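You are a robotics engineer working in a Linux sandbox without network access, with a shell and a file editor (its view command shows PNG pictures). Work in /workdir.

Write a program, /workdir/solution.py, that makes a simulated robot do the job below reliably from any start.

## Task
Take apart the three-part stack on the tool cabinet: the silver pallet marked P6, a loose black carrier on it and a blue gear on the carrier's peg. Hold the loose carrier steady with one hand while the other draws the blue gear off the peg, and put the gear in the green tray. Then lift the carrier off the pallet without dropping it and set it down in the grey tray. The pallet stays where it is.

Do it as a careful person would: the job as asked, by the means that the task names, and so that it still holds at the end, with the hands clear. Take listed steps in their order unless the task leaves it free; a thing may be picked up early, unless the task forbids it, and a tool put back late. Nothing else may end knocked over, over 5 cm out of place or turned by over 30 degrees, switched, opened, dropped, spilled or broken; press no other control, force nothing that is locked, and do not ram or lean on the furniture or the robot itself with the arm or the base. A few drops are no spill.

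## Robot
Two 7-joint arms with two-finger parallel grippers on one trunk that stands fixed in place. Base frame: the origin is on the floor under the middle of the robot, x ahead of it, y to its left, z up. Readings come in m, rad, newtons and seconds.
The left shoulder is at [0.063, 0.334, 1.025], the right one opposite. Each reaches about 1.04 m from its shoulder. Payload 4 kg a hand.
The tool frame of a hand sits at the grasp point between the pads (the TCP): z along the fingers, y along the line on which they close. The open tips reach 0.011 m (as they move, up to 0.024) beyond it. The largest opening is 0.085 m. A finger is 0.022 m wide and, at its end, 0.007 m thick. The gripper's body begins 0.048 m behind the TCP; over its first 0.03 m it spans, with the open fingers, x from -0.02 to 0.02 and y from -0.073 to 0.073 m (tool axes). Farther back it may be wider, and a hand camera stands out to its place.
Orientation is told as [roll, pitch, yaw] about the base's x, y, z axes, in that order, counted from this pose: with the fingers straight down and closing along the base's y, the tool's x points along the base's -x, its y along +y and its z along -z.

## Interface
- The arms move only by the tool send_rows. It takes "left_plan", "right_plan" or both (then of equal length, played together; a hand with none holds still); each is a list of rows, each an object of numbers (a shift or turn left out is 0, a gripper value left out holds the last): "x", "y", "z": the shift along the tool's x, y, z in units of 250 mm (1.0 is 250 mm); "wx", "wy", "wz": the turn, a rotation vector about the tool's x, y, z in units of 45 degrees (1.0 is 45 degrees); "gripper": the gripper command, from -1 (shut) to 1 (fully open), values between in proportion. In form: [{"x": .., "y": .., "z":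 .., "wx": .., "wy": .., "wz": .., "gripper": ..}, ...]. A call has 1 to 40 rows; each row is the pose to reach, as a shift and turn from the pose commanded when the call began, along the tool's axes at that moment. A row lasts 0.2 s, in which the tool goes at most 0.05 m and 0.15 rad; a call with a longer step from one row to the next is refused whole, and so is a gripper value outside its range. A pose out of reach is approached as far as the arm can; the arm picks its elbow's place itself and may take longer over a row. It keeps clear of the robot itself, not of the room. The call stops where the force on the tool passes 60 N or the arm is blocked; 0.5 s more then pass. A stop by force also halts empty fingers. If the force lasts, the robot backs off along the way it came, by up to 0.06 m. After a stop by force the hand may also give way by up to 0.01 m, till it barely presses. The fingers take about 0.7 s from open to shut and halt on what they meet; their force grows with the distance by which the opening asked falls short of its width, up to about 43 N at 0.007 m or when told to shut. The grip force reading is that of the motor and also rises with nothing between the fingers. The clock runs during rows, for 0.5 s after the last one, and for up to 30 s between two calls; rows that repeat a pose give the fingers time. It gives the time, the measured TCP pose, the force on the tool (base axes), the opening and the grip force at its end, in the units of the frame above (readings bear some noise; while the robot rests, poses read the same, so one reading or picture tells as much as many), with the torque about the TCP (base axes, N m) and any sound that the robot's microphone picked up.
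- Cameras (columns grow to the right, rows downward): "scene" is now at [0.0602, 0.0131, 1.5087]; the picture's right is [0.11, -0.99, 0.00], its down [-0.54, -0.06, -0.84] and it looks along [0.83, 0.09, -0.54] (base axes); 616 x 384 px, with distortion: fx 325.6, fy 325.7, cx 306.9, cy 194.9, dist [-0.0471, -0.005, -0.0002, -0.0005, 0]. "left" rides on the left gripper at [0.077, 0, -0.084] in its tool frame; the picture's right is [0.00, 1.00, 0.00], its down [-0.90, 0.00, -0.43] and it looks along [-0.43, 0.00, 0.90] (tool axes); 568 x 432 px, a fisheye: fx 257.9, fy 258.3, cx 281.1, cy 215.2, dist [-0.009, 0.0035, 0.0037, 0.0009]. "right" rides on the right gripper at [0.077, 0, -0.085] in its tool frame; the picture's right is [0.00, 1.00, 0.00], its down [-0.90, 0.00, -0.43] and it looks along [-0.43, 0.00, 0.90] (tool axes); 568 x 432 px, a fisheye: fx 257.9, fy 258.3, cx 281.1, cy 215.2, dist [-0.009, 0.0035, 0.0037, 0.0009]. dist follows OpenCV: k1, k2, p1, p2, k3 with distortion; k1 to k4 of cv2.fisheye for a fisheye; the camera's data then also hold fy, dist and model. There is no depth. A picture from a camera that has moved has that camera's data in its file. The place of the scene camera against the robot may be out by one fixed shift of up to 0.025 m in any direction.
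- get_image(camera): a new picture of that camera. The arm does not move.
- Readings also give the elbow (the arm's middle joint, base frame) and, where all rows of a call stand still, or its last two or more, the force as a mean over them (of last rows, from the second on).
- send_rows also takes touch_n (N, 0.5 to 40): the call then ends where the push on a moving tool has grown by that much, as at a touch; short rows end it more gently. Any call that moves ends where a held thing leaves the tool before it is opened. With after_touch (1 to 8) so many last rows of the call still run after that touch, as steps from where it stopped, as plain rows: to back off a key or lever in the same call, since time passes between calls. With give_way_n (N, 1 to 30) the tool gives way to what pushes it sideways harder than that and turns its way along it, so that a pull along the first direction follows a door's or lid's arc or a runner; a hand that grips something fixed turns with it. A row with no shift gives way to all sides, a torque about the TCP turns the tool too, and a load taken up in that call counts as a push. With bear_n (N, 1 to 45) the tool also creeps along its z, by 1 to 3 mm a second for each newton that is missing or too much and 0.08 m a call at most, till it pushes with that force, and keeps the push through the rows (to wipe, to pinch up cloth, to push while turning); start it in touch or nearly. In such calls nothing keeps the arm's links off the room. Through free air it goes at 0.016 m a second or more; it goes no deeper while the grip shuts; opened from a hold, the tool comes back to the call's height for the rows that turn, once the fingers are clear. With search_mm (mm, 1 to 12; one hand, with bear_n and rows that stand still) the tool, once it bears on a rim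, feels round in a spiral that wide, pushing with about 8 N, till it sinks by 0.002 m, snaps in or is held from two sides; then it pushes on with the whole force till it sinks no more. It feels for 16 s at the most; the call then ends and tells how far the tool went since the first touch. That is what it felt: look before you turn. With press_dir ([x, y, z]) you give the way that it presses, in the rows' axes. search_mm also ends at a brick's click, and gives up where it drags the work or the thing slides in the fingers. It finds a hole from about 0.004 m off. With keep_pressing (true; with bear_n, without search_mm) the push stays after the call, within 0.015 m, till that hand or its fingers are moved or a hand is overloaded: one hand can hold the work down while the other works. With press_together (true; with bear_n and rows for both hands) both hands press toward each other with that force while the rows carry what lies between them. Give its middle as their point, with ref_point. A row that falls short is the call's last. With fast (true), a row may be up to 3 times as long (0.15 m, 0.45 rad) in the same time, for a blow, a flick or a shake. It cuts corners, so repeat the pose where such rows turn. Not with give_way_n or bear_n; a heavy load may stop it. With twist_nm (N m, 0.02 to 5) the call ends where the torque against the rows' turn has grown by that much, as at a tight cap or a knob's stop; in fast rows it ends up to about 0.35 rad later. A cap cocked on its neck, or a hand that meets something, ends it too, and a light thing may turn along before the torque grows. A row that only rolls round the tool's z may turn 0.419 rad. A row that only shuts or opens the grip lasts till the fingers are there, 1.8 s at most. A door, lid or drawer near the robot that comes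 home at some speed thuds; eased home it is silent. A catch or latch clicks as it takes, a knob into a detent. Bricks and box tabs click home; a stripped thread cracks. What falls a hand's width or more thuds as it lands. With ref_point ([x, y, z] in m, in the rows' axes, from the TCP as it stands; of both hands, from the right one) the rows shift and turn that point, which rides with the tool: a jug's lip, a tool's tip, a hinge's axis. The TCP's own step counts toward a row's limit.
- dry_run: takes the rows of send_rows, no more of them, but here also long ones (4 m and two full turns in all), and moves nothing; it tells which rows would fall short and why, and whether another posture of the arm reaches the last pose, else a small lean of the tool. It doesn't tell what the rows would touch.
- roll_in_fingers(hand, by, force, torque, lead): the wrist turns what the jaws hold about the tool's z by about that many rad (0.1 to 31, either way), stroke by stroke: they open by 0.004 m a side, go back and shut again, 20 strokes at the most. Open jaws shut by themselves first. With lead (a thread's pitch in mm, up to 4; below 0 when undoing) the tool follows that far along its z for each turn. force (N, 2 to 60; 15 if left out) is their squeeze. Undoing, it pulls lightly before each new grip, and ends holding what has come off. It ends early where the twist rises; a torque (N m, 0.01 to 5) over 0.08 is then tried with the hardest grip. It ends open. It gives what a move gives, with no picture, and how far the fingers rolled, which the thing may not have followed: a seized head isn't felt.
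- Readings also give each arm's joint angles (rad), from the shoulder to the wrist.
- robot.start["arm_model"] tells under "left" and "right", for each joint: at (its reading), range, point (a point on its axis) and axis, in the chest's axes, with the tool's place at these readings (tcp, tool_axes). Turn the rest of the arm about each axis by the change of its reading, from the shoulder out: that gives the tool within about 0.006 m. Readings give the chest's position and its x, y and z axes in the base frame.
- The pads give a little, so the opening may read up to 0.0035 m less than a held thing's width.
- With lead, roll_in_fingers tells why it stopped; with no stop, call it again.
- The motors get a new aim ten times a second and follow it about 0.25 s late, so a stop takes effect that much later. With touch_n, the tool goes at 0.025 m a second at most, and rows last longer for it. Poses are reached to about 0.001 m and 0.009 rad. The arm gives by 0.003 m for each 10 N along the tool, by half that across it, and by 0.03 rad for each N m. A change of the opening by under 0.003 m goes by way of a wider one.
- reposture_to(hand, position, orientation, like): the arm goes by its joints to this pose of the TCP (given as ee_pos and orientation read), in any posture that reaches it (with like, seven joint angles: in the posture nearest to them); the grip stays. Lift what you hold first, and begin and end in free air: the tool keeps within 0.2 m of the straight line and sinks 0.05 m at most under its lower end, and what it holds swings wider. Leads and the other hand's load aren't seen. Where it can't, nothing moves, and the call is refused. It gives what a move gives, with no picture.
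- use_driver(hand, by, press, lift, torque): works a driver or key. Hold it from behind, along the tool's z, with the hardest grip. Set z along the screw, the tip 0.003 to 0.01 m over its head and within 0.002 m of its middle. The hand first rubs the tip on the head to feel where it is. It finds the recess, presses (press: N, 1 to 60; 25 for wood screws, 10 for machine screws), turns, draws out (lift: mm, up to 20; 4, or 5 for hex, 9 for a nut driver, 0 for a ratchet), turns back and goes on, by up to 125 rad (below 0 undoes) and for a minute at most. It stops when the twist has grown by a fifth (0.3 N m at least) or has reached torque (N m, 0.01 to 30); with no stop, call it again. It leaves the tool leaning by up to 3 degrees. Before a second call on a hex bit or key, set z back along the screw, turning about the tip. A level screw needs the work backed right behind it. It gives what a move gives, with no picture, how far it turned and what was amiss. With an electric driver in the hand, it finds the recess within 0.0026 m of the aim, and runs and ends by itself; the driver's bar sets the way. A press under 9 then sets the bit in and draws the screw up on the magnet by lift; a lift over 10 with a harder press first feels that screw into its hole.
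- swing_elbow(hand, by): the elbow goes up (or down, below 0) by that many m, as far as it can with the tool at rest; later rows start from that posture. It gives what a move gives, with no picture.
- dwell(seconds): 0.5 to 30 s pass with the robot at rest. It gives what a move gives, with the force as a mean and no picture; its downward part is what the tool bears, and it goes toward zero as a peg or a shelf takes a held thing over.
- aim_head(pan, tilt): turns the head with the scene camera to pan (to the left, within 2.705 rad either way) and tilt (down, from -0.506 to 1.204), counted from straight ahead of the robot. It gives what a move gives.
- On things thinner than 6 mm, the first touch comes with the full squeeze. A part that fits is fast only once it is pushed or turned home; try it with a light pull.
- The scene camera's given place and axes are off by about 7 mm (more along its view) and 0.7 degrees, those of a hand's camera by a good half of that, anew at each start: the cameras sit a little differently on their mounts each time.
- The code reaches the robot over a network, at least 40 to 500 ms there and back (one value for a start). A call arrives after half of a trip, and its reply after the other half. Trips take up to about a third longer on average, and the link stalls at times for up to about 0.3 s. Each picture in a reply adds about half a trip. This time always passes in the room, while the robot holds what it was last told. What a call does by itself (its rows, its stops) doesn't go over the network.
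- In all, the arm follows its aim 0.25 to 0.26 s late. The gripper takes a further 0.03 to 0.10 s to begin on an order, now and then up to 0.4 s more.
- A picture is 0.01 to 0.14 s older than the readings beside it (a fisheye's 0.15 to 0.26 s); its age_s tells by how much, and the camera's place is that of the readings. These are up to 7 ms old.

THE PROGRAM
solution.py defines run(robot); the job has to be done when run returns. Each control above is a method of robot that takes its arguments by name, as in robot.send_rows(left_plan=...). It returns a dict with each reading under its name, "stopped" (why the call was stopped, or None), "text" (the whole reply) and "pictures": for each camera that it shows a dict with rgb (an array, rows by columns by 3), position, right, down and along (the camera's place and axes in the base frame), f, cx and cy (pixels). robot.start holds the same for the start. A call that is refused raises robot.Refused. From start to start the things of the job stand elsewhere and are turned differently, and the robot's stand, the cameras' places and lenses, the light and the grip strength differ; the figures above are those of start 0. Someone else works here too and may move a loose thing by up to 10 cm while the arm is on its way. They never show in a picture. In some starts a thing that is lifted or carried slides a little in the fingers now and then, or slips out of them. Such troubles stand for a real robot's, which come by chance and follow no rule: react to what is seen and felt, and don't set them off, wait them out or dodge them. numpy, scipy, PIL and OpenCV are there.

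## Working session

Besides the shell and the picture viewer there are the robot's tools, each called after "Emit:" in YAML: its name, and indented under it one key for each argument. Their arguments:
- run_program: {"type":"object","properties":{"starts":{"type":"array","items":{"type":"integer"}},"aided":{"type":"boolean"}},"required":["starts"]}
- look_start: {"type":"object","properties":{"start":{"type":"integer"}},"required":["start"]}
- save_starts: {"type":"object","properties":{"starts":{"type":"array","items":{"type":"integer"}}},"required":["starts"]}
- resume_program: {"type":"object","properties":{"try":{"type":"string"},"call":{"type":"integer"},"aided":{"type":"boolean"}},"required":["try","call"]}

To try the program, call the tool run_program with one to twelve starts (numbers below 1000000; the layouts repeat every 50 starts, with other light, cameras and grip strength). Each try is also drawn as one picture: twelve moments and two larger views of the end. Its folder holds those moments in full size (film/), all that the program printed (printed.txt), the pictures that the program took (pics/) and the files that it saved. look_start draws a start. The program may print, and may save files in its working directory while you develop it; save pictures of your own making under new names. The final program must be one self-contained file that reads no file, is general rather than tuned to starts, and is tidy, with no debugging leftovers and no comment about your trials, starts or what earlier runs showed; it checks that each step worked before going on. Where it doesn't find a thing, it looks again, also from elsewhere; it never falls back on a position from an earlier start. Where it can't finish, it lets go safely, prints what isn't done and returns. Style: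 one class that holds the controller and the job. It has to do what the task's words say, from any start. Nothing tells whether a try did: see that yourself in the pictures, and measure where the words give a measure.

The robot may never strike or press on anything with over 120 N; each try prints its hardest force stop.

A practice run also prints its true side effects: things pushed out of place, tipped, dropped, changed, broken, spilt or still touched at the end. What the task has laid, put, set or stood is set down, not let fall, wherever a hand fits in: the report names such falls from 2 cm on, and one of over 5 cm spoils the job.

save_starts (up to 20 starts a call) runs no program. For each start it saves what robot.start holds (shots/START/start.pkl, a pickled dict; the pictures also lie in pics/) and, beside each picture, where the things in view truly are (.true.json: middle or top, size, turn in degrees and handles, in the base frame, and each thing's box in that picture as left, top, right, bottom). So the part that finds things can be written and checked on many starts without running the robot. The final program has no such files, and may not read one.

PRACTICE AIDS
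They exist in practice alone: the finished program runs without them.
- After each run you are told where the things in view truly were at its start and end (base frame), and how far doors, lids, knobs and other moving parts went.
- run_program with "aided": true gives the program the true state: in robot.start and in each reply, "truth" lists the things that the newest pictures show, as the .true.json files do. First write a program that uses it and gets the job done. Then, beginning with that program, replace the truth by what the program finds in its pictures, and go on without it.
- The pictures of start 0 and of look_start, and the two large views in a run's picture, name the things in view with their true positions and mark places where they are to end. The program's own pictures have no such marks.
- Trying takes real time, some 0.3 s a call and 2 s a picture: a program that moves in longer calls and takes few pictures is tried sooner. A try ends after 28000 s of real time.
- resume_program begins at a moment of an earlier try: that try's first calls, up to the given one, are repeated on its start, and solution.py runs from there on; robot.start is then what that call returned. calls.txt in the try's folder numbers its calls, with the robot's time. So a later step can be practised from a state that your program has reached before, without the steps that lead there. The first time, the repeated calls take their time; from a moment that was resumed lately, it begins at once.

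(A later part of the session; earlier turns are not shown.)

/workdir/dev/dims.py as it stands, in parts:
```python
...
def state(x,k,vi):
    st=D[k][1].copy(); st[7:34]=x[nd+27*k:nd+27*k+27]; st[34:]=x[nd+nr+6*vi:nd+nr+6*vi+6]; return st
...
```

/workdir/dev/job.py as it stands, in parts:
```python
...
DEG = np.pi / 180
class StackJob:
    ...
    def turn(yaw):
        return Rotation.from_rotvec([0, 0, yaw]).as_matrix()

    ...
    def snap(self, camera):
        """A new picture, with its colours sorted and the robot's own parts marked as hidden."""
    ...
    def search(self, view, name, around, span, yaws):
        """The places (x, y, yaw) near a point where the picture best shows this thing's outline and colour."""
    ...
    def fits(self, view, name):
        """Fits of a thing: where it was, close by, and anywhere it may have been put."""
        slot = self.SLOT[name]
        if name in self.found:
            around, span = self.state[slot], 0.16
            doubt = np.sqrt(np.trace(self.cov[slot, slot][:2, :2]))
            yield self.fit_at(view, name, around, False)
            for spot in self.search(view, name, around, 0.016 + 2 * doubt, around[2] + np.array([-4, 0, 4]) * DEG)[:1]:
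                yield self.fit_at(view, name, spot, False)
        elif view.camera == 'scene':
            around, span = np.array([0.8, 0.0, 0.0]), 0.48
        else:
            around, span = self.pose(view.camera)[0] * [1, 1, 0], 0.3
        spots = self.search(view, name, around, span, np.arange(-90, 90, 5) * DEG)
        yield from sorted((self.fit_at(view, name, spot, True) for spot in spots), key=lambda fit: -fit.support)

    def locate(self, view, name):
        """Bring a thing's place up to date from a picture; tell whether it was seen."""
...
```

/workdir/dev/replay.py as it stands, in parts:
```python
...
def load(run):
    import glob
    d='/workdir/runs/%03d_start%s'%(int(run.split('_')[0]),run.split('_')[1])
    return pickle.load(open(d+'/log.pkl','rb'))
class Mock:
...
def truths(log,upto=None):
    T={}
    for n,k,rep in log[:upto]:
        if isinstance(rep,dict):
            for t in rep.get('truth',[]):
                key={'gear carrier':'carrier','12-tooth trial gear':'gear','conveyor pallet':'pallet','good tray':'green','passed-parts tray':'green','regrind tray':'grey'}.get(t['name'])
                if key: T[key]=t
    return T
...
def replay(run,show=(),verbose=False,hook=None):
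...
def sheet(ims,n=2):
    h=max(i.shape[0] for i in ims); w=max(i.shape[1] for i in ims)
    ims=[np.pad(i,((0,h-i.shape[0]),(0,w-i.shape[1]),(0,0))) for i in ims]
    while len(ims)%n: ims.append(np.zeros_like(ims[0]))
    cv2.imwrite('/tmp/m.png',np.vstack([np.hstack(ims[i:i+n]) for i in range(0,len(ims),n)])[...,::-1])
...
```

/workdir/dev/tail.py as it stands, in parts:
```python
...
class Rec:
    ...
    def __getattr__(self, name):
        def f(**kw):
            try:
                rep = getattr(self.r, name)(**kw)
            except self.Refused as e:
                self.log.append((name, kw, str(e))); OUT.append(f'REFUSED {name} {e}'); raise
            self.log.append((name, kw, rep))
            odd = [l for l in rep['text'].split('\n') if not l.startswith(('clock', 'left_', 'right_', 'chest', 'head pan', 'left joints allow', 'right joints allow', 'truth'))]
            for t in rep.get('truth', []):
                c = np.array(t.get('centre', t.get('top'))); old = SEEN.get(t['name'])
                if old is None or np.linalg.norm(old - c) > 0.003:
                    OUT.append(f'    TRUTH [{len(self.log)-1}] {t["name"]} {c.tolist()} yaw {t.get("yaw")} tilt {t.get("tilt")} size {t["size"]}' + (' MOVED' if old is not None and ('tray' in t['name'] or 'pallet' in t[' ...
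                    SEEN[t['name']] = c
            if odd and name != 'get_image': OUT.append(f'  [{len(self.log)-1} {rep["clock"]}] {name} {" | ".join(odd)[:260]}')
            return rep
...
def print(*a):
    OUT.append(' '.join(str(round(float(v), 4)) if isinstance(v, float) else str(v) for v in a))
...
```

Emit:
run_program:
  starts: [21,1,3,5,6,7,8,9,10,11,12,13]
  aided: true

```text
start 21: the program ran to its end; ended at 25 s after 7 calls; force stops 0; side effects: none; picture: runs/009_start21/film.png
truly, at the start (base frame, m): gear carrier middle [0.828, 0.05, 1.01], turned 0.0 degrees; 12-tooth trial gear middle [0.828, 0.05, 1.02], turned 0.0 degrees; regrind tray top [0.75, -0.155, 0.964], turned -107.0 degrees; regrind tray middle [0.75, -0.155, 0.995], turned -107.0 degrees
truly, at the end (base frame, m): gear carrier middle [0.828, 0.05, 1.01], turned 0.0 degrees; 12-tooth trial gear middle [0.828, 0.05, 1.02], turned 0.0 degrees; good tray top [0.932, 0.3, 0.964], turned 4.0 degrees; regrind tray top [0.75, -0.155, 0.964], turned -107.0 degrees; conveyor pallet middle [0.828, 0.05, 0.989], turned 0.0 degrees; regrind tray middle [0.75, -0.155, 0.995], turned -107.0 degrees; top tool cabinet drawer middle [0.709, 0.05, 0.852], slid to 0.0 (shut 0.0, open 0.375); 10-tooth gear middle [1.006, 0.18, 0.978], turned 0.0 degrees; passed-parts tray middle [0.932, 0.3, 0.995], turned 4.0 degrees; second tool cabinet drawer middle [0.709, 0.05, 0.726], slid to 0.0 (shut 0.0, open 0.375)
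truly, parts that move: top tool cabinet drawer slides from 0 (shut) to 375 (open) mm: 0 at the start, 0 to 0 on the way, 0 at the end; second tool cabinet drawer slides from 0 (shut) to 375 (open) mm: 0 at the start, 0 to 0 on the way, 0 at the end
t()} yaw {t.get("yaw")} tilt {t.get("tilt")} size {t["size"]}' + (' MOVED' if old is not None and ('tray' in t['name'] or 'pallet' in t['name']) else ''))
                                                                                                                      ~^^^^^^^^
KeyError: 'size'

start 1: the program ran to its end; ended at 24 s after 7 calls; force stops 0; side effects: none; picture: runs/009_start1/film.png
truly, at the start (base frame, m): gear carrier middle [0.8, -0.017, 1.01], turned 0.0 degrees; 12-tooth trial gear middle [0.8, -0.017, 1.02], turned 0.0 degrees; good tray top [0.762, 0.19, 0.964], turned -129.0 degrees; regrind tray top [0.763, -0.209, 0.964], turned -118.0 degrees
truly, at the end (base frame, m): gear carrier middle [0.8, -0.017, 1.01], turned 0.0 degrees; 12-tooth trial gear middle [0.8, -0.017, 1.02], turned 0.0 degrees; good tray top [0.762, 0.19, 0.964], turned -129.0 degrees; regrind tray top [0.763, -0.209, 0.964], turned -118.0 degrees; conveyor pallet middle [0.8, -0.017, 0.989], turned 0.0 degrees; regrind tray middle [0.763, -0.209, 0.995], turned -118.0 degrees; passed-parts tray middle [0.762, 0.19, 0.995], turned -129.0 degrees; top tool cabinet drawer middle [0.709, 0.0, 0.852], slid to 0.0 (shut 0.0, open 0.375); 10-tooth gear middle [0.98, 0.113, 0.978], turned 0.0 degrees; second tool cabinet drawer middle [0.709, 0.0, 0.726], slid to 0.0 (shut 0.0, open 0.375)
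truly, parts that move: top tool cabinet drawer slides from 0 (shut) to 375 (open) mm: 0 at the start, 0 to 0 on the way, 0 at the end; second tool cabinet drawer slides from 0 (shut) to 375 (open) mm: 0 at the start, 0 to 0 on the way, 0 at the end
t()} yaw {t.get("yaw")} tilt {t.get("tilt")} size {t["size"]}' + (' MOVED' if old is not None and ('tray' in t['name'] or 'pallet' in t['name']) else ''))
                                                                                                                      ~^^^^^^^^
KeyError: 'size'

start 3: the program ran to its end; ended at 23 s after 7 calls; force stops 0; side effects: none; picture: runs/009_start3/film.png
truly, at the start (base frame, m): gear carrier middle [0.724, -0.05, 1.01], turned 0.0 degrees; 12-tooth trial gear middle [0.724, -0.05, 1.02], turned 0.0 degrees; regrind tray top [0.812, -0.268, 0.964], turned 60.0 degrees; passed-parts tray middle [0.718, 0.163, 0.995], turned -103.0 degrees; conveyor pallet middle [0.724, -0.05, 0.989], turned 0.0 degrees
truly, at the end (base frame, m): gear carrier middle [0.724, -0.05, 1.01], turned 0.0 degrees; 12-tooth trial gear middle [0.724, -0.05, 1.02], turned 0.0 degrees; good tray top [0.718, 0.163, 0.964], turned -103.0 degrees; regrind tray top [0.812, -0.268, 0.964], turned 60.0 degrees; conveyor pallet middle [0.724, -0.05, 0.989], turned 0.0 degrees; top tool cabinet drawer middle [0.659, -0.05, 0.852], slid to 0.0 (shut 0.0, open 0.375); regrind tray middle [0.812, -0.268, 0.995], turned 60.0 degrees; passed-parts tray middle [0.718, 0.163, 0.995], turned -103.0 degrees; 10-tooth gear middle [0.904, 0.08, 0.978], turned 0.0 degrees; second tool cabinet drawer middle [0.659, -0.05, 0.726], slid to 0.0 (shut 0.0, open 0.375)
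truly, parts that move: top tool cabinet drawer slides from 0 (shut) to 375 (open) mm: 0 at the start, 0 to 0 on the way, 0 at the end; second tool cabinet drawer slides from 0 (shut) to 375 (open) mm: 0 at the start, 0 to 0 on the way, 0 at the end
t()} yaw {t.get("yaw")} tilt {t.get("tilt")} size {t["size"]}' + (' MOVED' if old is not None and ('tray' in t['name'] or 'pallet' in t['name']) else ''))
                                                                                                                      ~^^^^^^^^
KeyError: 'size'

start 5: the program ran to its end; ended at 25 s after 7 calls; force stops 0; side effects: none; picture: runs/009_start5/film.png
truly, at the start (base frame, m): gear carrier middle [0.8, 0.025, 1.01], turned 0.0 degrees; 12-tooth trial gear middle [0.8, 0.025, 1.02], turned 0.0 degrees; passed-parts tray middle [0.708, 0.218, 0.995], turned -99.0 degrees
truly, at the end (base frame, m): gear carrier middle [0.8, 0.025, 1.01], turned 0.0 degrees; 12-tooth trial gear middle [0.8, 0.025, 1.02], turned 0.0 degrees; good tray top [0.708, 0.218, 0.964], turned -99.0 degrees; regrind tray top [0.785, -0.18, 0.964], turned 11.0 degrees; conveyor pallet middle [0.8, 0.025, 0.989], turned 0.0 degrees; regrind tray middle [0.785, -0.18, 0.995], turned 11.0 degrees; passed-parts tray middle [0.708, 0.218, 0.995], turned -99.0 degrees; top tool cabinet drawer middle [0.709, 0.0, 0.852], slid to 0.0 (shut 0.0, open 0.375); 10-tooth gear middle [0.98, 0.155, 0.978], turned 0.0 degrees; second tool cabinet drawer middle [0.709, 0.0, 0.726], slid to 0.0 (shut 0.0, open 0.375)
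truly, parts that move: top tool cabinet drawer slides from 0 (shut) to 375 (open) mm: 0 at the start, 0 to 0 on the way, 0 at the end; second tool cabinet drawer slides from 0 (shut) to 375 (open) mm: 0 at the start, 0 to 0 on the way, 0 at the end
t()} yaw {t.get("yaw")} tilt {t.get("tilt")} size {t["size"]}' + (' MOVED' if old is not None and ('tray' in t['name'] or 'pallet' in t['name']) else ''))
                                                                                                                      ~^^^^^^^^
KeyError: 'size'

start 6: the program ran to its end; ended at 26 s after 7 calls; force stops 0; side effects: none; picture: runs/009_start6/film.png
truly, at the start (base frame, m): gear carrier middle [0.75, 0.022, 1.01], turned 0.0 degrees; 12-tooth trial gear middle [0.75, 0.022, 1.02], turned 0.0 degrees; good tray top [0.649, 0.283, 0.964], turned -3.0 degrees; regrind tray top [0.715, -0.182, 0.964], turned -101.0 degrees; passed-parts tray middle [0.649, 0.283, 0.995], turned -3.0 degrees; regrind tray middle [0.715, -0.182, 0.995], turned -101.0 degrees
truly, at the end (base frame, m): gear carrier middle [0.75, 0.022, 1.01], turned 0.0 degrees; 12-tooth trial gear middle [0.75, 0.022, 1.02], turned 0.0 degrees; good tray top [0.649, 0.283, 0.964], turned -3.0 degrees; regrind tray top [0.715, -0.182, 0.964], turned -101.0 degrees; conveyor pallet middle [0.75, 0.022, 0.989], turned 0.0 degrees; regrind tray middle [0.715, -0.182, 0.995], turned -101.0 degrees; passed-parts tray middle [0.649, 0.283, 0.995], turned -3.0 degrees; top tool cabinet drawer middle [0.659, 0.05, 0.852], slid to 0.0 (shut 0.0, open 0.375); 10-tooth gear middle [0.93, 0.152, 0.978], turned 0.0 degrees; second tool cabinet drawer middle [0.659, 0.05, 0.726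], slid to 0.0 (shut 0.0, open 0.375)
truly, parts that move: top tool cabinet drawer slides from 0 (shut) to 375 (open) mm: 0 at the start, 0 to 0 on the way, 0 at the end; second tool cabinet drawer slides from 0 (shut) to 375 (open) mm: 0 at the start, 0 to 0 on the way, 0 at the end
t()} yaw {t.get("yaw")} tilt {t.get("tilt")} size {t["size"]}' + (' MOVED' if old is not None and ('tray' in t['name'] or 'pallet' in t['name']) else ''))
                                                                                                                      ~^^^^^^^^
KeyError: 'size'

start 7: the program ran to its end; ended at 26 s after 7 calls; force stops 0; side effects: none; picture: runs/009_start7/film.png
truly, at the start (base frame, m): gear carrier middle [0.727, 0.0, 1.01], turned 0.0 degrees; 12-tooth trial gear middle [0.727, 0.0, 1.02], turned 0.0 degrees; passed-parts tray middle [0.712, 0.22, 0.995], turned 83.0 degrees; conveyor pallet middle [0.727, 0.0, 0.989], turned 0.0 degrees
truly, at the end (base frame, m): gear carrier middle [0.727, 0.0, 1.01], turned 0.0 degrees; 12-tooth trial gear middle [0.727, 0.0, 1.02], turned 0.0 degrees; good tray top [0.712, 0.22, 0.964], turned 83.0 degrees; conveyor pallet middle [0.727, 0.0, 0.989], turned 0.0 degrees; top tool cabinet drawer middle [0.709, 0.0, 0.852], slid to 0.0 (shut 0.0, open 0.375); passed-parts tray middle [0.712, 0.22, 0.995], turned 83.0 degrees; regrind tray middle [0.87, -0.227, 0.995], turned -94.0 degrees; 10-tooth gear middle [0.907, 0.13, 0.978], turned 0.0 degrees; second tool cabinet drawer middle [0.709, 0.0, 0.726], slid to 0.0 (shut 0.0, open 0.375)
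truly, parts that move: top tool cabinet drawer slides from 0 (shut) to 375 (open) mm: 0 at the start, 0 to 0 on the way, 0 at the end; second tool cabinet drawer slides from 0 (shut) to 375 (open) mm: 0 at the start, 0 to 0 on the way, 0 at the end
t()} yaw {t.get("yaw")} tilt {t.get("tilt")} size {t["size"]}' + (' MOVED' if old is not None and ('tray' in t['name'] or 'pallet' in t['name']) else ''))
                                                                                                                      ~^^^^^^^^
KeyError: 'size'

start 8: the program ran to its end; ended at 27 s after 7 calls; force stops 0; side effects: none; picture: runs/009_start8/film.png
truly, at the start (base frame, m): gear carrier middle [0.79, -0.05, 1.01], turned 0.0 degrees; 12-tooth trial gear middle [0.79, -0.05, 1.02], turned 0.0 degrees
truly, at the end (base frame, m): gear carrier middle [0.79, -0.05, 1.01], turned 0.0 degrees; 12-tooth trial gear middle [0.79, -0.05, 1.02], turned 0.0 degrees; good tray top [0.915, 0.205, 0.964], turned -1.0 degrees; conveyor pallet middle [0.79, -0.05, 0.989], turned 0.0 degrees; top tool cabinet drawer middle [0.759, -0.05, 0.852], slid to 0.0 (shut 0.0, open 0.375); 10-tooth gear middle [0.97, 0.08, 0.978], turned 0.0 degrees; regrind tray middle [0.945, -0.291, 0.995], turned -89.0 degrees; passed-parts tray middle [0.915, 0.205, 0.995], turned -1.0 degrees; second tool cabinet drawer middle [0.759, -0.05, 0.726], slid to 0.0 (shut 0.0, open 0.375)
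truly, parts that move: top tool cabinet drawer slides from 0 (shut) to 375 (open) mm: 0 at the start, 0 to 0 on the way, 0 at the end; second tool cabinet drawer slides from 0 (shut) to 375 (open) mm: 0 at the start, 0 to 0 on the way, 0 at the end
t()} yaw {t.get("yaw")} tilt {t.get("tilt")} size {t["size"]}' + (' MOVED' if old is not None and ('tray' in t['name'] or 'pallet' in t['name']) else ''))
                                                                                                                      ~^^^^^^^^
KeyError: 'size'

start 9: the program ran to its end; ended at 27 s after 7 calls; force stops 0; side effects: none; picture: runs/009_start9/film.png
truly, at the start (base frame, m): gear carrier middle [0.762, 0.05, 1.01], turned 0.0 degrees; 12-tooth trial gear middle [0.762, 0.05, 1.02], turned 0.0 degrees; regrind tray top [0.717, -0.138, 0.964], turned -81.0 degrees; regrind tray middle [0.717, -0.138, 0.995], turned -81.0 degrees
truly, at the end (base frame, m): gear carrier middle [0.762, 0.05, 1.01], turned 0.0 degrees; 12-tooth trial gear middle [0.762, 0.05, 1.02], turned 0.0 degrees; good tray top [0.761, 0.272, 0.964], turned -172.0 degrees; regrind tray top [0.717, -0.138, 0.964], turned -81.0 degrees; conveyor pallet middle [0.762, 0.05, 0.989], turned 0.0 degrees; regrind tray middle [0.717, -0.138, 0.995], turned -81.0 degrees; top tool cabinet drawer middle [0.709, 0.05, 0.852], slid to 0.0 (shut 0.0, open 0.375); passed-parts tray middle [0.761, 0.272, 0.995], turned -172.0 degrees; 10-tooth gear middle [0.942, 0.18, 0.978], turned 0.0 degrees; second tool cabinet drawer middle [0.709, 0.05, 0.726], slid to 0.0 (shut 0.0, open 0.375)
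truly, parts that move: top tool cabinet drawer slides from 0 (shut) to 375 (open) mm: 0 at the start, 0 to 0 on the way, 0 at the end; second tool cabinet drawer slides from 0 (shut) to 375 (open) mm: 0 at the start, 0 to 0 on the way, 0 at the end
t()} yaw {t.get("yaw")} tilt {t.get("tilt")} size {t["size"]}' + (' MOVED' if old is not None and ('tray' in t['name'] or 'pallet' in t['name']) else ''))
                                                                                                                      ~^^^^^^^^
KeyError: 'size'

start 10: the program ran to its end; ended at 26 s after 7 calls; force stops 0; side effects: none; picture: runs/009_start10/film.png
truly, at the start (base frame, m): gear carrier middle [0.735, 0.05, 1.01], turned 0.0 degrees; 12-tooth trial gear middle [0.735, 0.05, 1.02], turned 0.0 degrees; regrind tray top [0.803, -0.149, 0.964], turned 50.0 degrees
truly, at the end (base frame, m): gear carrier middle [0.735, 0.05, 1.01], turned 0.0 degrees; 12-tooth trial gear middle [0.735, 0.05, 1.02], turned 0.0 degrees; good tray top [0.755, 0.294, 0.964], turned -169.0 degrees; regrind tray top [0.803, -0.149, 0.964], turned 50.0 degrees; conveyor pallet middle [0.735, 0.05, 0.989], turned 0.0 degrees; regrind tray middle [0.803, -0.149, 0.995], turned 50.0 degrees; top tool cabinet drawer middle [0.709, 0.05, 0.852], slid to 0.0 (shut 0.0, open 0.375); 10-tooth gear middle [0.915, 0.18, 0.978], turned 0.0 degrees; passed-parts tray middle [0.755, 0.294, 0.995], turned -169.0 degrees; second tool cabinet drawer middle [0.709, 0.05, 0.726], slid to 0.0 (shut 0.0, open 0.375)
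truly, parts that move: top tool cabinet drawer slides from 0 (shut) to 375 (open) mm: 0 at the start, 0 to 0 on the way, 0 at the end; second tool cabinet drawer slides from 0 (shut) to 375 (open) mm: 0 at the start, 0 to 0 on the way, 0 at the end
t()} yaw {t.get("yaw")} tilt {t.get("tilt")} size {t["size"]}' + (' MOVED' if old is not None and ('tray' in t['name'] or 'pallet' in t['name']) else ''))
                                                                                                                      ~^^^^^^^^
KeyError: 'size'

start 11: the program ran to its end; ended at 25 s after 7 calls; force stops 0; side effects: none; picture: runs/009_start11/film.png
truly, at the start (base frame, m): gear carrier middle [0.724, -0.05, 1.01], turned 0.0 degrees; 12-tooth trial gear middle [0.724, -0.05, 1.02], turned 0.0 degrees; good tray top [0.735, 0.202, 0.964], turned -3.0 degrees; regrind tray top [0.75, -0.256, 0.964], turned -82.0 degrees; regrind tray middle [0.75, -0.256, 0.995], turned -82.0 degrees; conveyor pallet middle [0.724, -0.05, 0.989], turned 0.0 degrees; passed-parts tray middle [0.735, 0.202, 0.995], turned -3.0 degrees
truly, at the end (base frame, m): gear carrier middle [0.724, -0.05, 1.01], turned 0.0 degrees; 12-tooth trial gear middle [0.724, -0.05, 1.02], turned 0.0 degrees; good tray top [0.735, 0.202, 0.964], turned -3.0 degrees; regrind tray top [0.75, -0.256, 0.964], turned -82.0 degrees; conveyor pallet middle [0.724, -0.05, 0.989], turned 0.0 degrees; regrind tray middle [0.75, -0.256, 0.995], turned -82.0 degrees; top tool cabinet drawer middle [0.709, -0.05, 0.852], slid to 0.0 (shut 0.0, open 0.375); passed-parts tray middle [0.735, 0.202, 0.995], turned -3.0 degrees; 10-tooth gear middle [0.904, 0.08, 0.978], turned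 0.0 degrees; second tool cabinet drawer middle [0.709, -0.05, 0.726], slid to 0.0 (shut 0.0, open 0.375)
truly, parts that move: top tool cabinet drawer slides from 0 (shut) to 375 (open) mm: 0 at the start, 0 to 0 on the way, 0 at the end; second tool cabinet drawer slides from 0 (shut) to 375 (open) mm: 0 at the start, 0 to 0 on the way, 0 at the end
t()} yaw {t.get("yaw")} tilt {t.get("tilt")} size {t["size"]}' + (' MOVED' if old is not None and ('tray' in t['name'] or 'pallet' in t['name']) else ''))
                                                                                                                      ~^^^^^^^^
KeyError: 'size'

start 12: the program ran to its end; ended at 26 s after 7 calls; force stops 0; side effects: none; picture: runs/009_start12/film.png
truly, at the start (base frame, m): gear carrier middle [0.781, 0.05, 1.01], turned 0.0 degrees; 12-tooth trial gear middle [0.781, 0.05, 1.02], turned 0.0 degrees; good tray top [0.793, 0.253, 0.964], turned -175.0 degrees
truly, at the end (base frame, m): gear carrier middle [0.781, 0.05, 1.01], turned 0.0 degrees; 12-tooth trial gear middle [0.781, 0.05, 1.02], turned 0.0 degrees; good tray top [0.793, 0.253, 0.964], turned -175.0 degrees; conveyor pallet middle [0.781, 0.05, 0.989], turned 0.0 degrees; regrind tray middle [0.864, -0.157, 0.995], turned -168.0 degrees; top tool cabinet drawer middle [0.759, 0.05, 0.852], slid to 0.0 (shut 0.0, open 0.375); passed-parts tray middle [0.793, 0.253, 0.995], turned -175.0 degrees; 10-tooth gear middle [0.961, 0.18, 0.978], turned 0.0 degrees; second tool cabinet drawer middle [0.759, 0.05, 0.726], slid to 0.0 (shut 0.0, open 0.375)
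truly, parts that move: top tool cabinet drawer slides from 0 (shut) to 375 (open) mm: 0 at the start, 0 to 0 on the way, 0 at the end; second tool cabinet drawer slides from 0 (shut) to 375 (open) mm: 0 at the start, 0 to 0 on the way, 0 at the end
t()} yaw {t.get("yaw")} tilt {t.get("tilt")} size {t["size"]}' + (' MOVED' if old is not None and ('tray' in t['name'] or 'pallet' in t['name']) else ''))
                                                                                                                      ~^^^^^^^^
KeyError: 'size'

start 13: the program ran to its end; ended at 25 s after 7 calls; force stops 0; side effects: none; picture: runs/009_start13/film.png
truly, at the start (base frame, m): gear carrier middle [0.736, 0.05, 1.01], turned 0.0 degrees; 12-tooth trial gear middle [0.736, 0.05, 1.02], turned 0.0 degrees; good tray top [0.706, 0.28, 0.964], turned 0.0 degrees; regrind tray middle [0.687, -0.155, 0.995], turned -4.0 degrees; passed-parts tray middle [0.706, 0.28, 0.995], turned 0.0 degrees
truly, at the end (base frame, m): gear carrier middle [0.736, 0.05, 1.01], turned 0.0 degrees; 12-tooth trial gear middle [0.736, 0.05, 1.02], turned 0.0 degrees; good tray top [0.706, 0.28, 0.964], turned 0.0 degrees; regrind tray top [0.687, -0.155, 0.964], turned -4.0 degrees; conveyor pallet middle [0.736, 0.05, 0.989], turned 0.0 degrees; regrind tray middle [0.687, -0.155, 0.995], turned -4.0 degrees; top tool cabinet drawer middle [0.709, 0.05, 0.852], slid to 0.0 (shut 0.0, open 0.375); passed-parts tray middle [0.706, 0.28, 0.995], turned 0.0 degrees; 10-tooth gear middle [0.916, 0.18, 0.978], turned 0.0 degrees; second tool cabinet drawer middle [0.709, 0.05, 0.726], slid to 0.0 (shut 0.0, open 0.375)
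truly, parts that move: top tool cabinet drawer slides from 0 (shut) to 375 (open) mm: 0 at the start, 0 to 0 on the way, 0 at the end; second tool cabinet drawer slides from 0 (shut) to 375 (open) mm: 0 at the start, 0 to 0 on the way, 0 at the end
t()} yaw {t.get("yaw")} tilt {t.get("tilt")} size {t["size"]}' + (' MOVED' if old is not None and ('tray' in t['name'] or 'pallet' in t['name']) else ''))
                                                                                                                      ~^^^^^^^^
KeyError: 'size'
```

```bash
cd /workdir && sed -i 's/ size {t\["size"\]}//' dev/tail.py && sed -i "s/c = np.array(t.get('centre', t.get('top'))); old/c = np.array(t.get('centre', t.get('top', [0,0,0]))); old/" dev/tail.py && head -20 runs/008_start27/out.txt; python3 - <<'E'
import sys; sys.path.insert(0,'dev')
from replay import *
j,ims,res,log=replay('8_27',[6,8,11,56],verbose=True)
sheet(ims)
E
```

```text
  [6] scene pallet moved True sup 0.60 sur 0.0 at [758.2, 39.0, 0.3] top 960.0
  [6] NOT SEEN scene pallet
  [6] scene green moved True sup 1.00 sur 0.3 at [699.5, 216.0, -12.5] top 960.5
  [6] scene green moved True sup 0.53 sur 0.3 at [761.5, 243.4, 77.3] top 959.5
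  [6] scene grey moved True sup 1.00 sur 0.1 at [653.7, -138.9, 6.8] top 960.6
  [8] scene pallet moved True sup 0.94 sur 0.7 at [775.0, 38.4, -0.2] top 960.3
  [8] scene green moved False sup 0.99 sur 0.2 at [703.4, 216.5, -12.7] top 960.3
  [8] scene grey moved False sup 1.00 sur 0.4 at [656.7, -140.9, 6.6] top 960.3
  [11] right pallet moved False sup 1.00 sur 1.1 at [777.0, 47.4, -0.2] top 958.1
  [11] right green moved False sup 1.00 sur 1.3 at [706.9, 226.9, -12.7] top 958.1
  [11] right grey moved False sup 0.76 sur 0.8 at [661.1, -133.3, 6.6] top 958.2
  [14] right pallet moved False sup 1.00 sur 1.0 at [777.3, 48.8, -0.1] top 958.8
  [14] right green moved False sup 1.00 sur 0.9 at [706.9, 229.3, -12.6] top 958.8
  [14] right grey moved False sup 0.68 sur 0.1 at [661.5, -131.4, 6.7] top 958.7
  [18] right pallet moved False sup 1.00 sur 1.1 at [777.8, 48.8, -0.2] top 958.1
  [21] right pallet moved False sup 0.93 sur 0.5 at [777.8, 48.9, -0.2] top 958.0
  [23 48.6] send_rows stopped in row 11 (right hand): the force on the tool changed by as much as was asked; the commanded pose now lies on the row's line, as far along as the tool got
tab touch 0.0066
tab width 0.032
  [28] NOT SEEN left pallet
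6 scene pallet True 0.61 0.1 [753.   38.6   0.1] 960.3
6 scene pallet True 0.34 0.5 [ 505.7 -161.9  -90. ] 960.1
6 scene pallet True 0.34 0.3 [ 526.3 -200.6  -72.5] 959.6
NOT SEEN 8_27 6 scene pallet
6 scene green True 1.0 0.1 [704.2 218.7 -12.6] 960.4
6 scene green True 0.24 0.1 [701.4 210.5   3. ] 960.1
6 scene green True 0.53 0.3 [754.3 245.1  77.9] 959.7
6 scene grey True 1.0 0.0 [ 658.2 -140.     6.8] 960.3
6 scene grey True 0.21 0.0 [ 658.6 -139.1   24.7] 960.4
6 scene grey True 0.5 0.0 [ 693.1 -166.4  -82.9] 960.4
8 scene pallet True 0.63 0.1 [755.2  39.8  -0.2] 960.2
8 scene pallet True 0.39 1.1 [321.5 -51.2 -90.1] 960.5
8 scene pallet True 0.29 0.2 [ 512.7 -183.6  -71.1] 960.3
NOT SEEN 8_27 8 scene pallet
8 scene green False 0.99 0.1 [705.1 218.6 -12.7] 960.3
8 scene grey False 1.0 0.2 [ 659.4 -141.     6.7] 960.3
11 right pallet True 1.0 0.5 [777.   47.8  -0.2] 959.2
11 right pallet True 0.31 1.0 [791.8  56.7  89.7] 957.8
11 right pallet True 0.16 0.8 [792.8  47.7 -17.2] 959.7
11 right green False 1.0 0.5 [706.7 229.1 -12.8] 959.1
11 right grey False 0.72 0.2 [ 660.1 -132.7    6.6] 959.1
11 right grey False 0.72 0.2 [ 660.1 -132.7    6.6] 959.1
11 right grey True 0.47 0.0 [770.2  -0.6  89.8] 959.1
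11 right grey True 0.72 0.0 [ 659.9 -132.8    6.5] 959.1
11 right grey True 0.72 0.0 [ 693.1 -159.2  -83.5] 959.1
NOT SEEN 8_27 11 right grey
14 right pallet False 1.0 1.0 [777.8  49.   -0.1] 959.8
14 right green False 1.0 0.1 [707.3 230.9 -12.8] 959.9
14 right grey False 0.68 0.4 [ 660.7 -131.4    6.6] 959.8
14 right grey False 0.68 0.4 [ 660.7 -131.4    6.6] 959.8
14 right grey True 0.57 0.0 [731.6  20.3  -0.2] 959.9
14 right grey True 0.44 0.0 [761.4  -9.8 -90.3] 959.9
14 right grey True 0.17 0.0 [749.6  29.5  17.7] 959.9
NOT SEEN 8_27 14 right grey
18 right pallet False 1.0 0.1 [777.6  49.   -0.2] 960.0
21 right pallet False 0.93 0.9 [777.6  49.2  -0.2] 959.9
28 left pallet False 0.98 5.8 [777.6  49.3  -0.2] 960.0
31 left pallet False 0.98 0.8 [777.6  49.3  -0.1] 960.0
39 left green False 0.91 0.6 [707.7 231.5 -12.9] 960.0
42 left green False 0.91 0.3 [707.7 231.6 -12.9] 960.0
48 left green False 0.89 0.3 [707.7 231.7 -12.9] 960.1
56 right pallet False 1.0 0.7 [777.5  49.6  -0.2] 960.0
56 right grey False 0.68 0.5 [ 660.2 -131.2    6.5] 960.0
56 right grey False 0.68 0.5 [ 660.2 -131.2    6.5] 960.0
56 right grey True 0.16 0.0 [770.3  10.2  80.1] 960.0
56 right grey True 0.16 0.0 [743.7  34.8  19.2] 960.0
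56 right grey True 0.15 0.0 [758.1  12.7 -82.9] 960.0
NOT SEEN 8_27 56 right grey
59 right pallet False 0.99 1.0 [777.4  49.7  -0.2] 960.0
67 right grey False 1.0 0.7 [ 660.3 -131.1    6.4] 960.0
70 right grey False 1.0 0.1 [ 660.3 -131.1    6.4] 960.0
76 right grey False 1.0 0.1 [ 660.3 -131.1    6.4] 960.0
```

View /tmp/m.png

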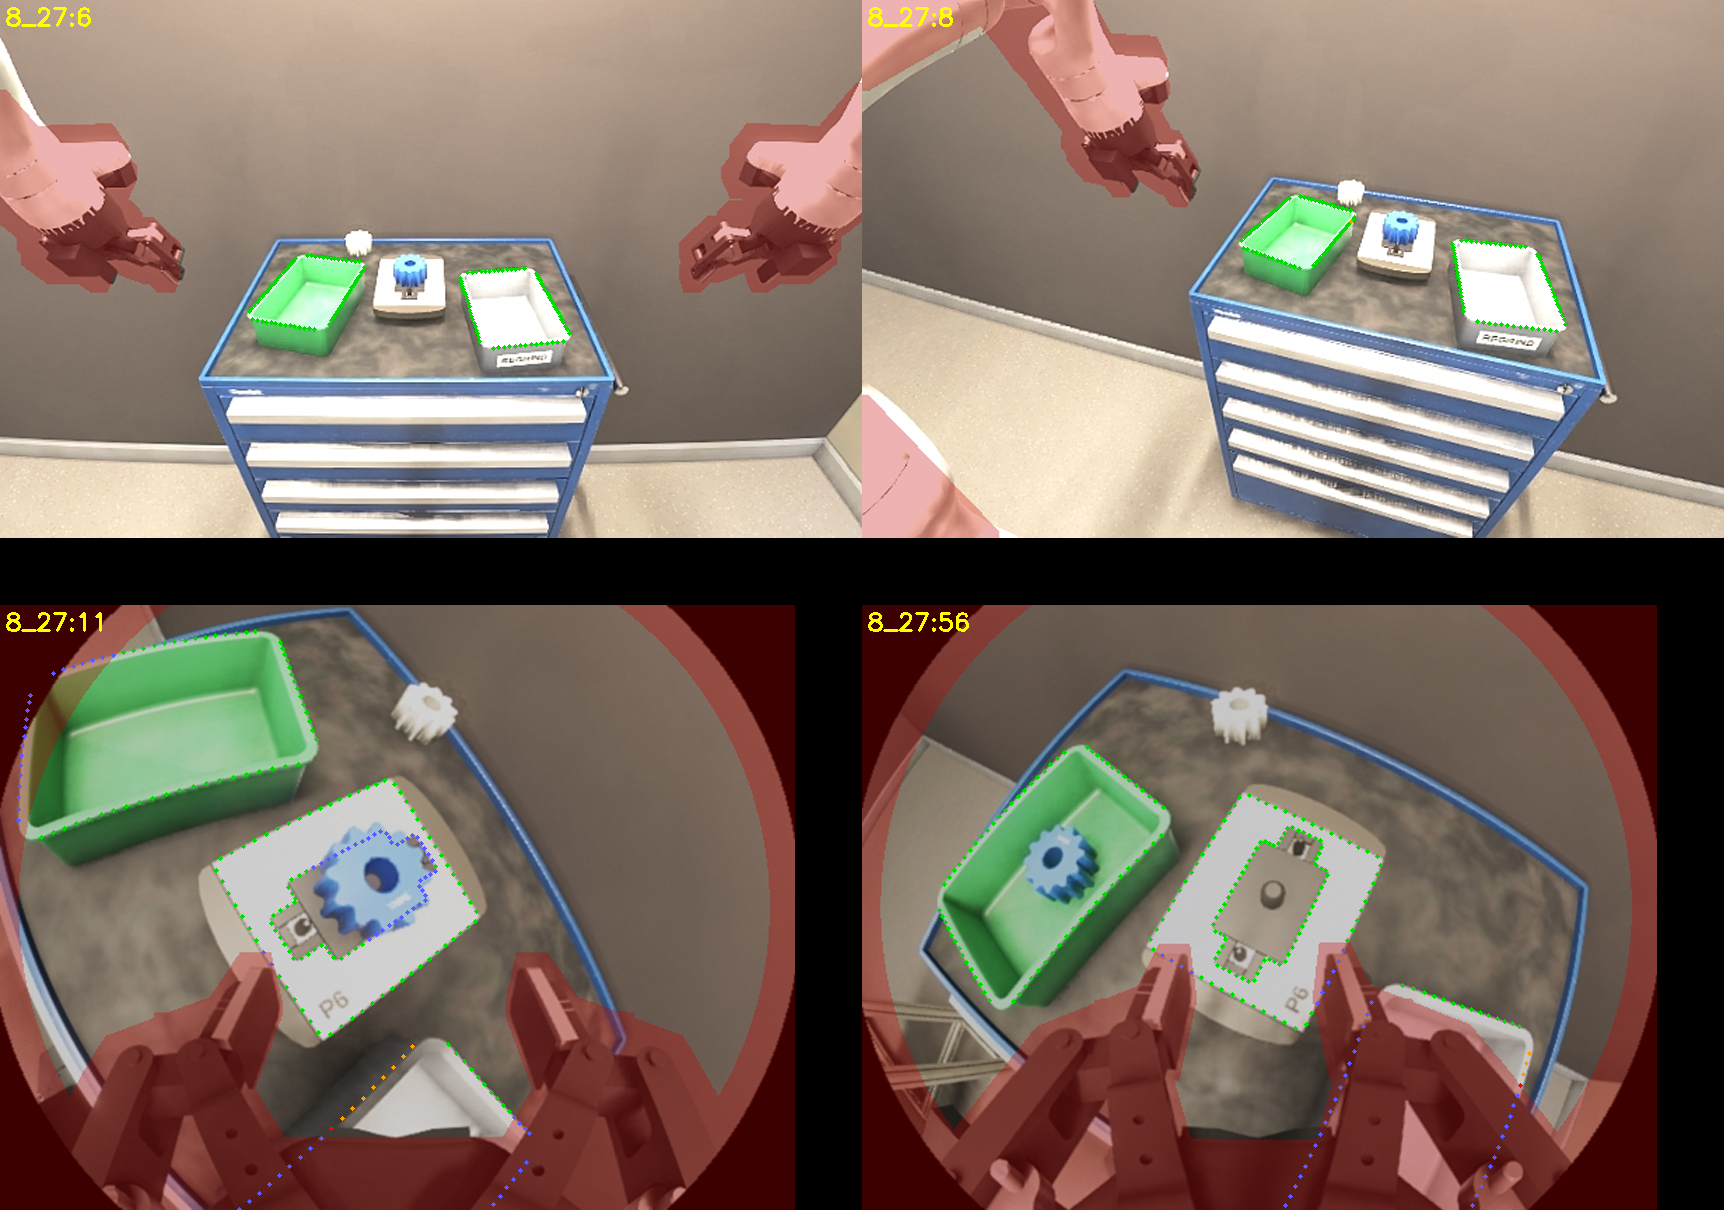

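```bash
cd /workdir && python3 - <<'E'
s=open('dev/job.py').read()
s=s.replace("""        spots = self.search(view, name, around, span, np.arange(-90, 90, 5) * DEG)
        yield from""","""        spots = self.search(view, name, around, span, np.arange(-90, 90, 5) * DEG)
        if name == 'pallet':  # in bright light its bumpers pass for its ends
            spots = [spot + shift * self.turn(spot[2])[:, 0] for spot in spots for shift in (0, -0.02, 0.02)]
        yield from""")
open('dev/job.py','w').write(s)
E
cat > dev/surv.py <<'E'
import sys,glob; sys.path.insert(0,'/workdir/dev')
from replay import *
for d in sorted(glob.glob('/workdir/runs/*_start*')):
    n=int(d.split('/')[-1][:3])
    if n<int(sys.argv[1]): continue
    log,ev=pickle.load(open(d+'/log.pkl','rb'))
    i=[k for k,l in enumerate(log) if l[0]=='get_image'][0]
    r=Mock(log); r.i=i; j=StackJob(r); t=time.time(); v=j.snap('scene'); sup={}
    j.trace=lambda view,name,moved,f: sup.setdefault(name,[]).append(round(float(f.support),2))
    ok=[j.locate(v,k) for k in('pallet','green','grey')]
    T=truths(log)
    e=lambda k:(j.state[j.SLOT[k]][:2]-T[k].get('centre',T[k].get('top'))[:2])*1e3 if k in T else None
    print(d[-14:],ok,[sorted(x)[::-1][:2] for x in sup.values()],e('pallet'),e('green'),e('grey'),round(time.time()-t,1))
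E
python3 dev/surv.py 8; cat dev/job.py dev/tail.py > solution.py
```

```text
uns/008_start0 [True, True, True] [[1.0, 0.65], [0.87, 0.63], [1.0, 1.0]] [-1.4  5.5] [0.5 4.3] [-1.5  5.6] 2.1
uns/008_start2 [True, True, True] [[1.0, 0.99], [0.87, 0.86], [1.0, 1.0]] [2.3 2.2] [ 0.3 -1. ] [-1.7  4.6] 2.0
ns/008_start21 [True, True, True] [[1.0, 0.65], [1.0, 0.83], [1.0, 0.33]] [-0.8 -2.7] [466.3 -89. ] [ 0.2 -2.3] 2.1
ns/008_start22 [True, True, True] [[1.0, 1.0], [1.0, 0.33], [1.0, 0.6]] [-4.  15.4] [-1.3 14.7] [-1.6 14.4] 2.0
ns/008_start27 [True, True, True] [[0.93, 0.61], [1.0, 0.29], [1.0, 0.5]] [ -1.  -10.4] [  2.  -11.4] [  1.8 -10. ] 2.0
uns/008_start4 [True, True, True] [[1.0, 0.66], [0.9, 0.34], [1.0, 0.43]] [-26.1  14.9] [-23.3  14.5] [-21.9  16.4] 2.1
uns/009_start1 [True, True, True] [[1.0, 0.65], [1.0, 0.24], [1.0, 0.31]] [-3.4 15.1] [-3.3 13.6] [ 0.4 15.8] 2.0
ns/009_start10 [True, True, True] [[1.0, 0.64], [1.0, 0.29], [1.0, 0.33]] [ 3.1 -7.5] [ 3.  -7.4] [ 5.  -6.5] 2.0
ns/009_start11 [True, True, True] [[1.0, 0.59], [1.0, 0.44], [1.0, 0.47]] [-4.8 15.2] [-4.2 13.4] [-5.3 16.8] 2.3
ns/009_start12 [True, True, True] [[1.0, 0.66], [0.96, 0.37], [1.0, 1.0]] [13.5 -5.2] [15.4 -5.2] [13.  -5.3] 2.2
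ns/009_start13 [True, True, True] [[1.0, 0.62], [1.0, 0.34], [1.0, 0.63]] [-8.2 -8.3] [-5.2 -8. ] [-10.5  -7.4] 3.3
ns/009_start21 [True, True, True] [[1.0, 0.65], [1.0, 0.83], [1.0, 0.33]] [-0.8 -2.7] [ 1.3 -3. ] [ 0.2 -2.3] 2.9
uns/009_start3 [True, True, True] [[1.0, 0.65], [1.0, 0.63], [1.0, 0.3]] [ -0.7 -13.9] [  2.8 -13.9] [ -1.6 -15.6] 2.3
uns/009_start5 [True, True, True] [[1.0, 0.65], [0.99, 0.54], [1.0, 0.96]] [-0.2 -1.7] [ 2.6 -2.7] [ 0.9 -0.1] 2.2
uns/009_start6 [True, True, True] [[0.97, 0.7], [1.0, 0.3], [1.0, 0.31]] [-22.1 -11.1] [-17.9 -11.8] [-23.1  -9.8] 2.2
uns/009_start7 [True, True, True] [[1.0, 0.65], [1.0, 1.0], [1.0, 0.84]] [7.1 6.8] [9.3 5.8] [6.9 8.5] 3.0
uns/009_start8 [True, True, True] [[1.0, 1.0], [1.0, 0.99], [1.0, 0.81]] [18.1  5.6] [18.4  3.9] [15.6  7.6] 2.2
uns/009_start9 [True, True, True] [[1.0, 0.62], [0.99, 0.36], [1.0, 0.29]] [-7.2  7.2] [-7.9  6.8] [-3.9  7.2] 2.2
```

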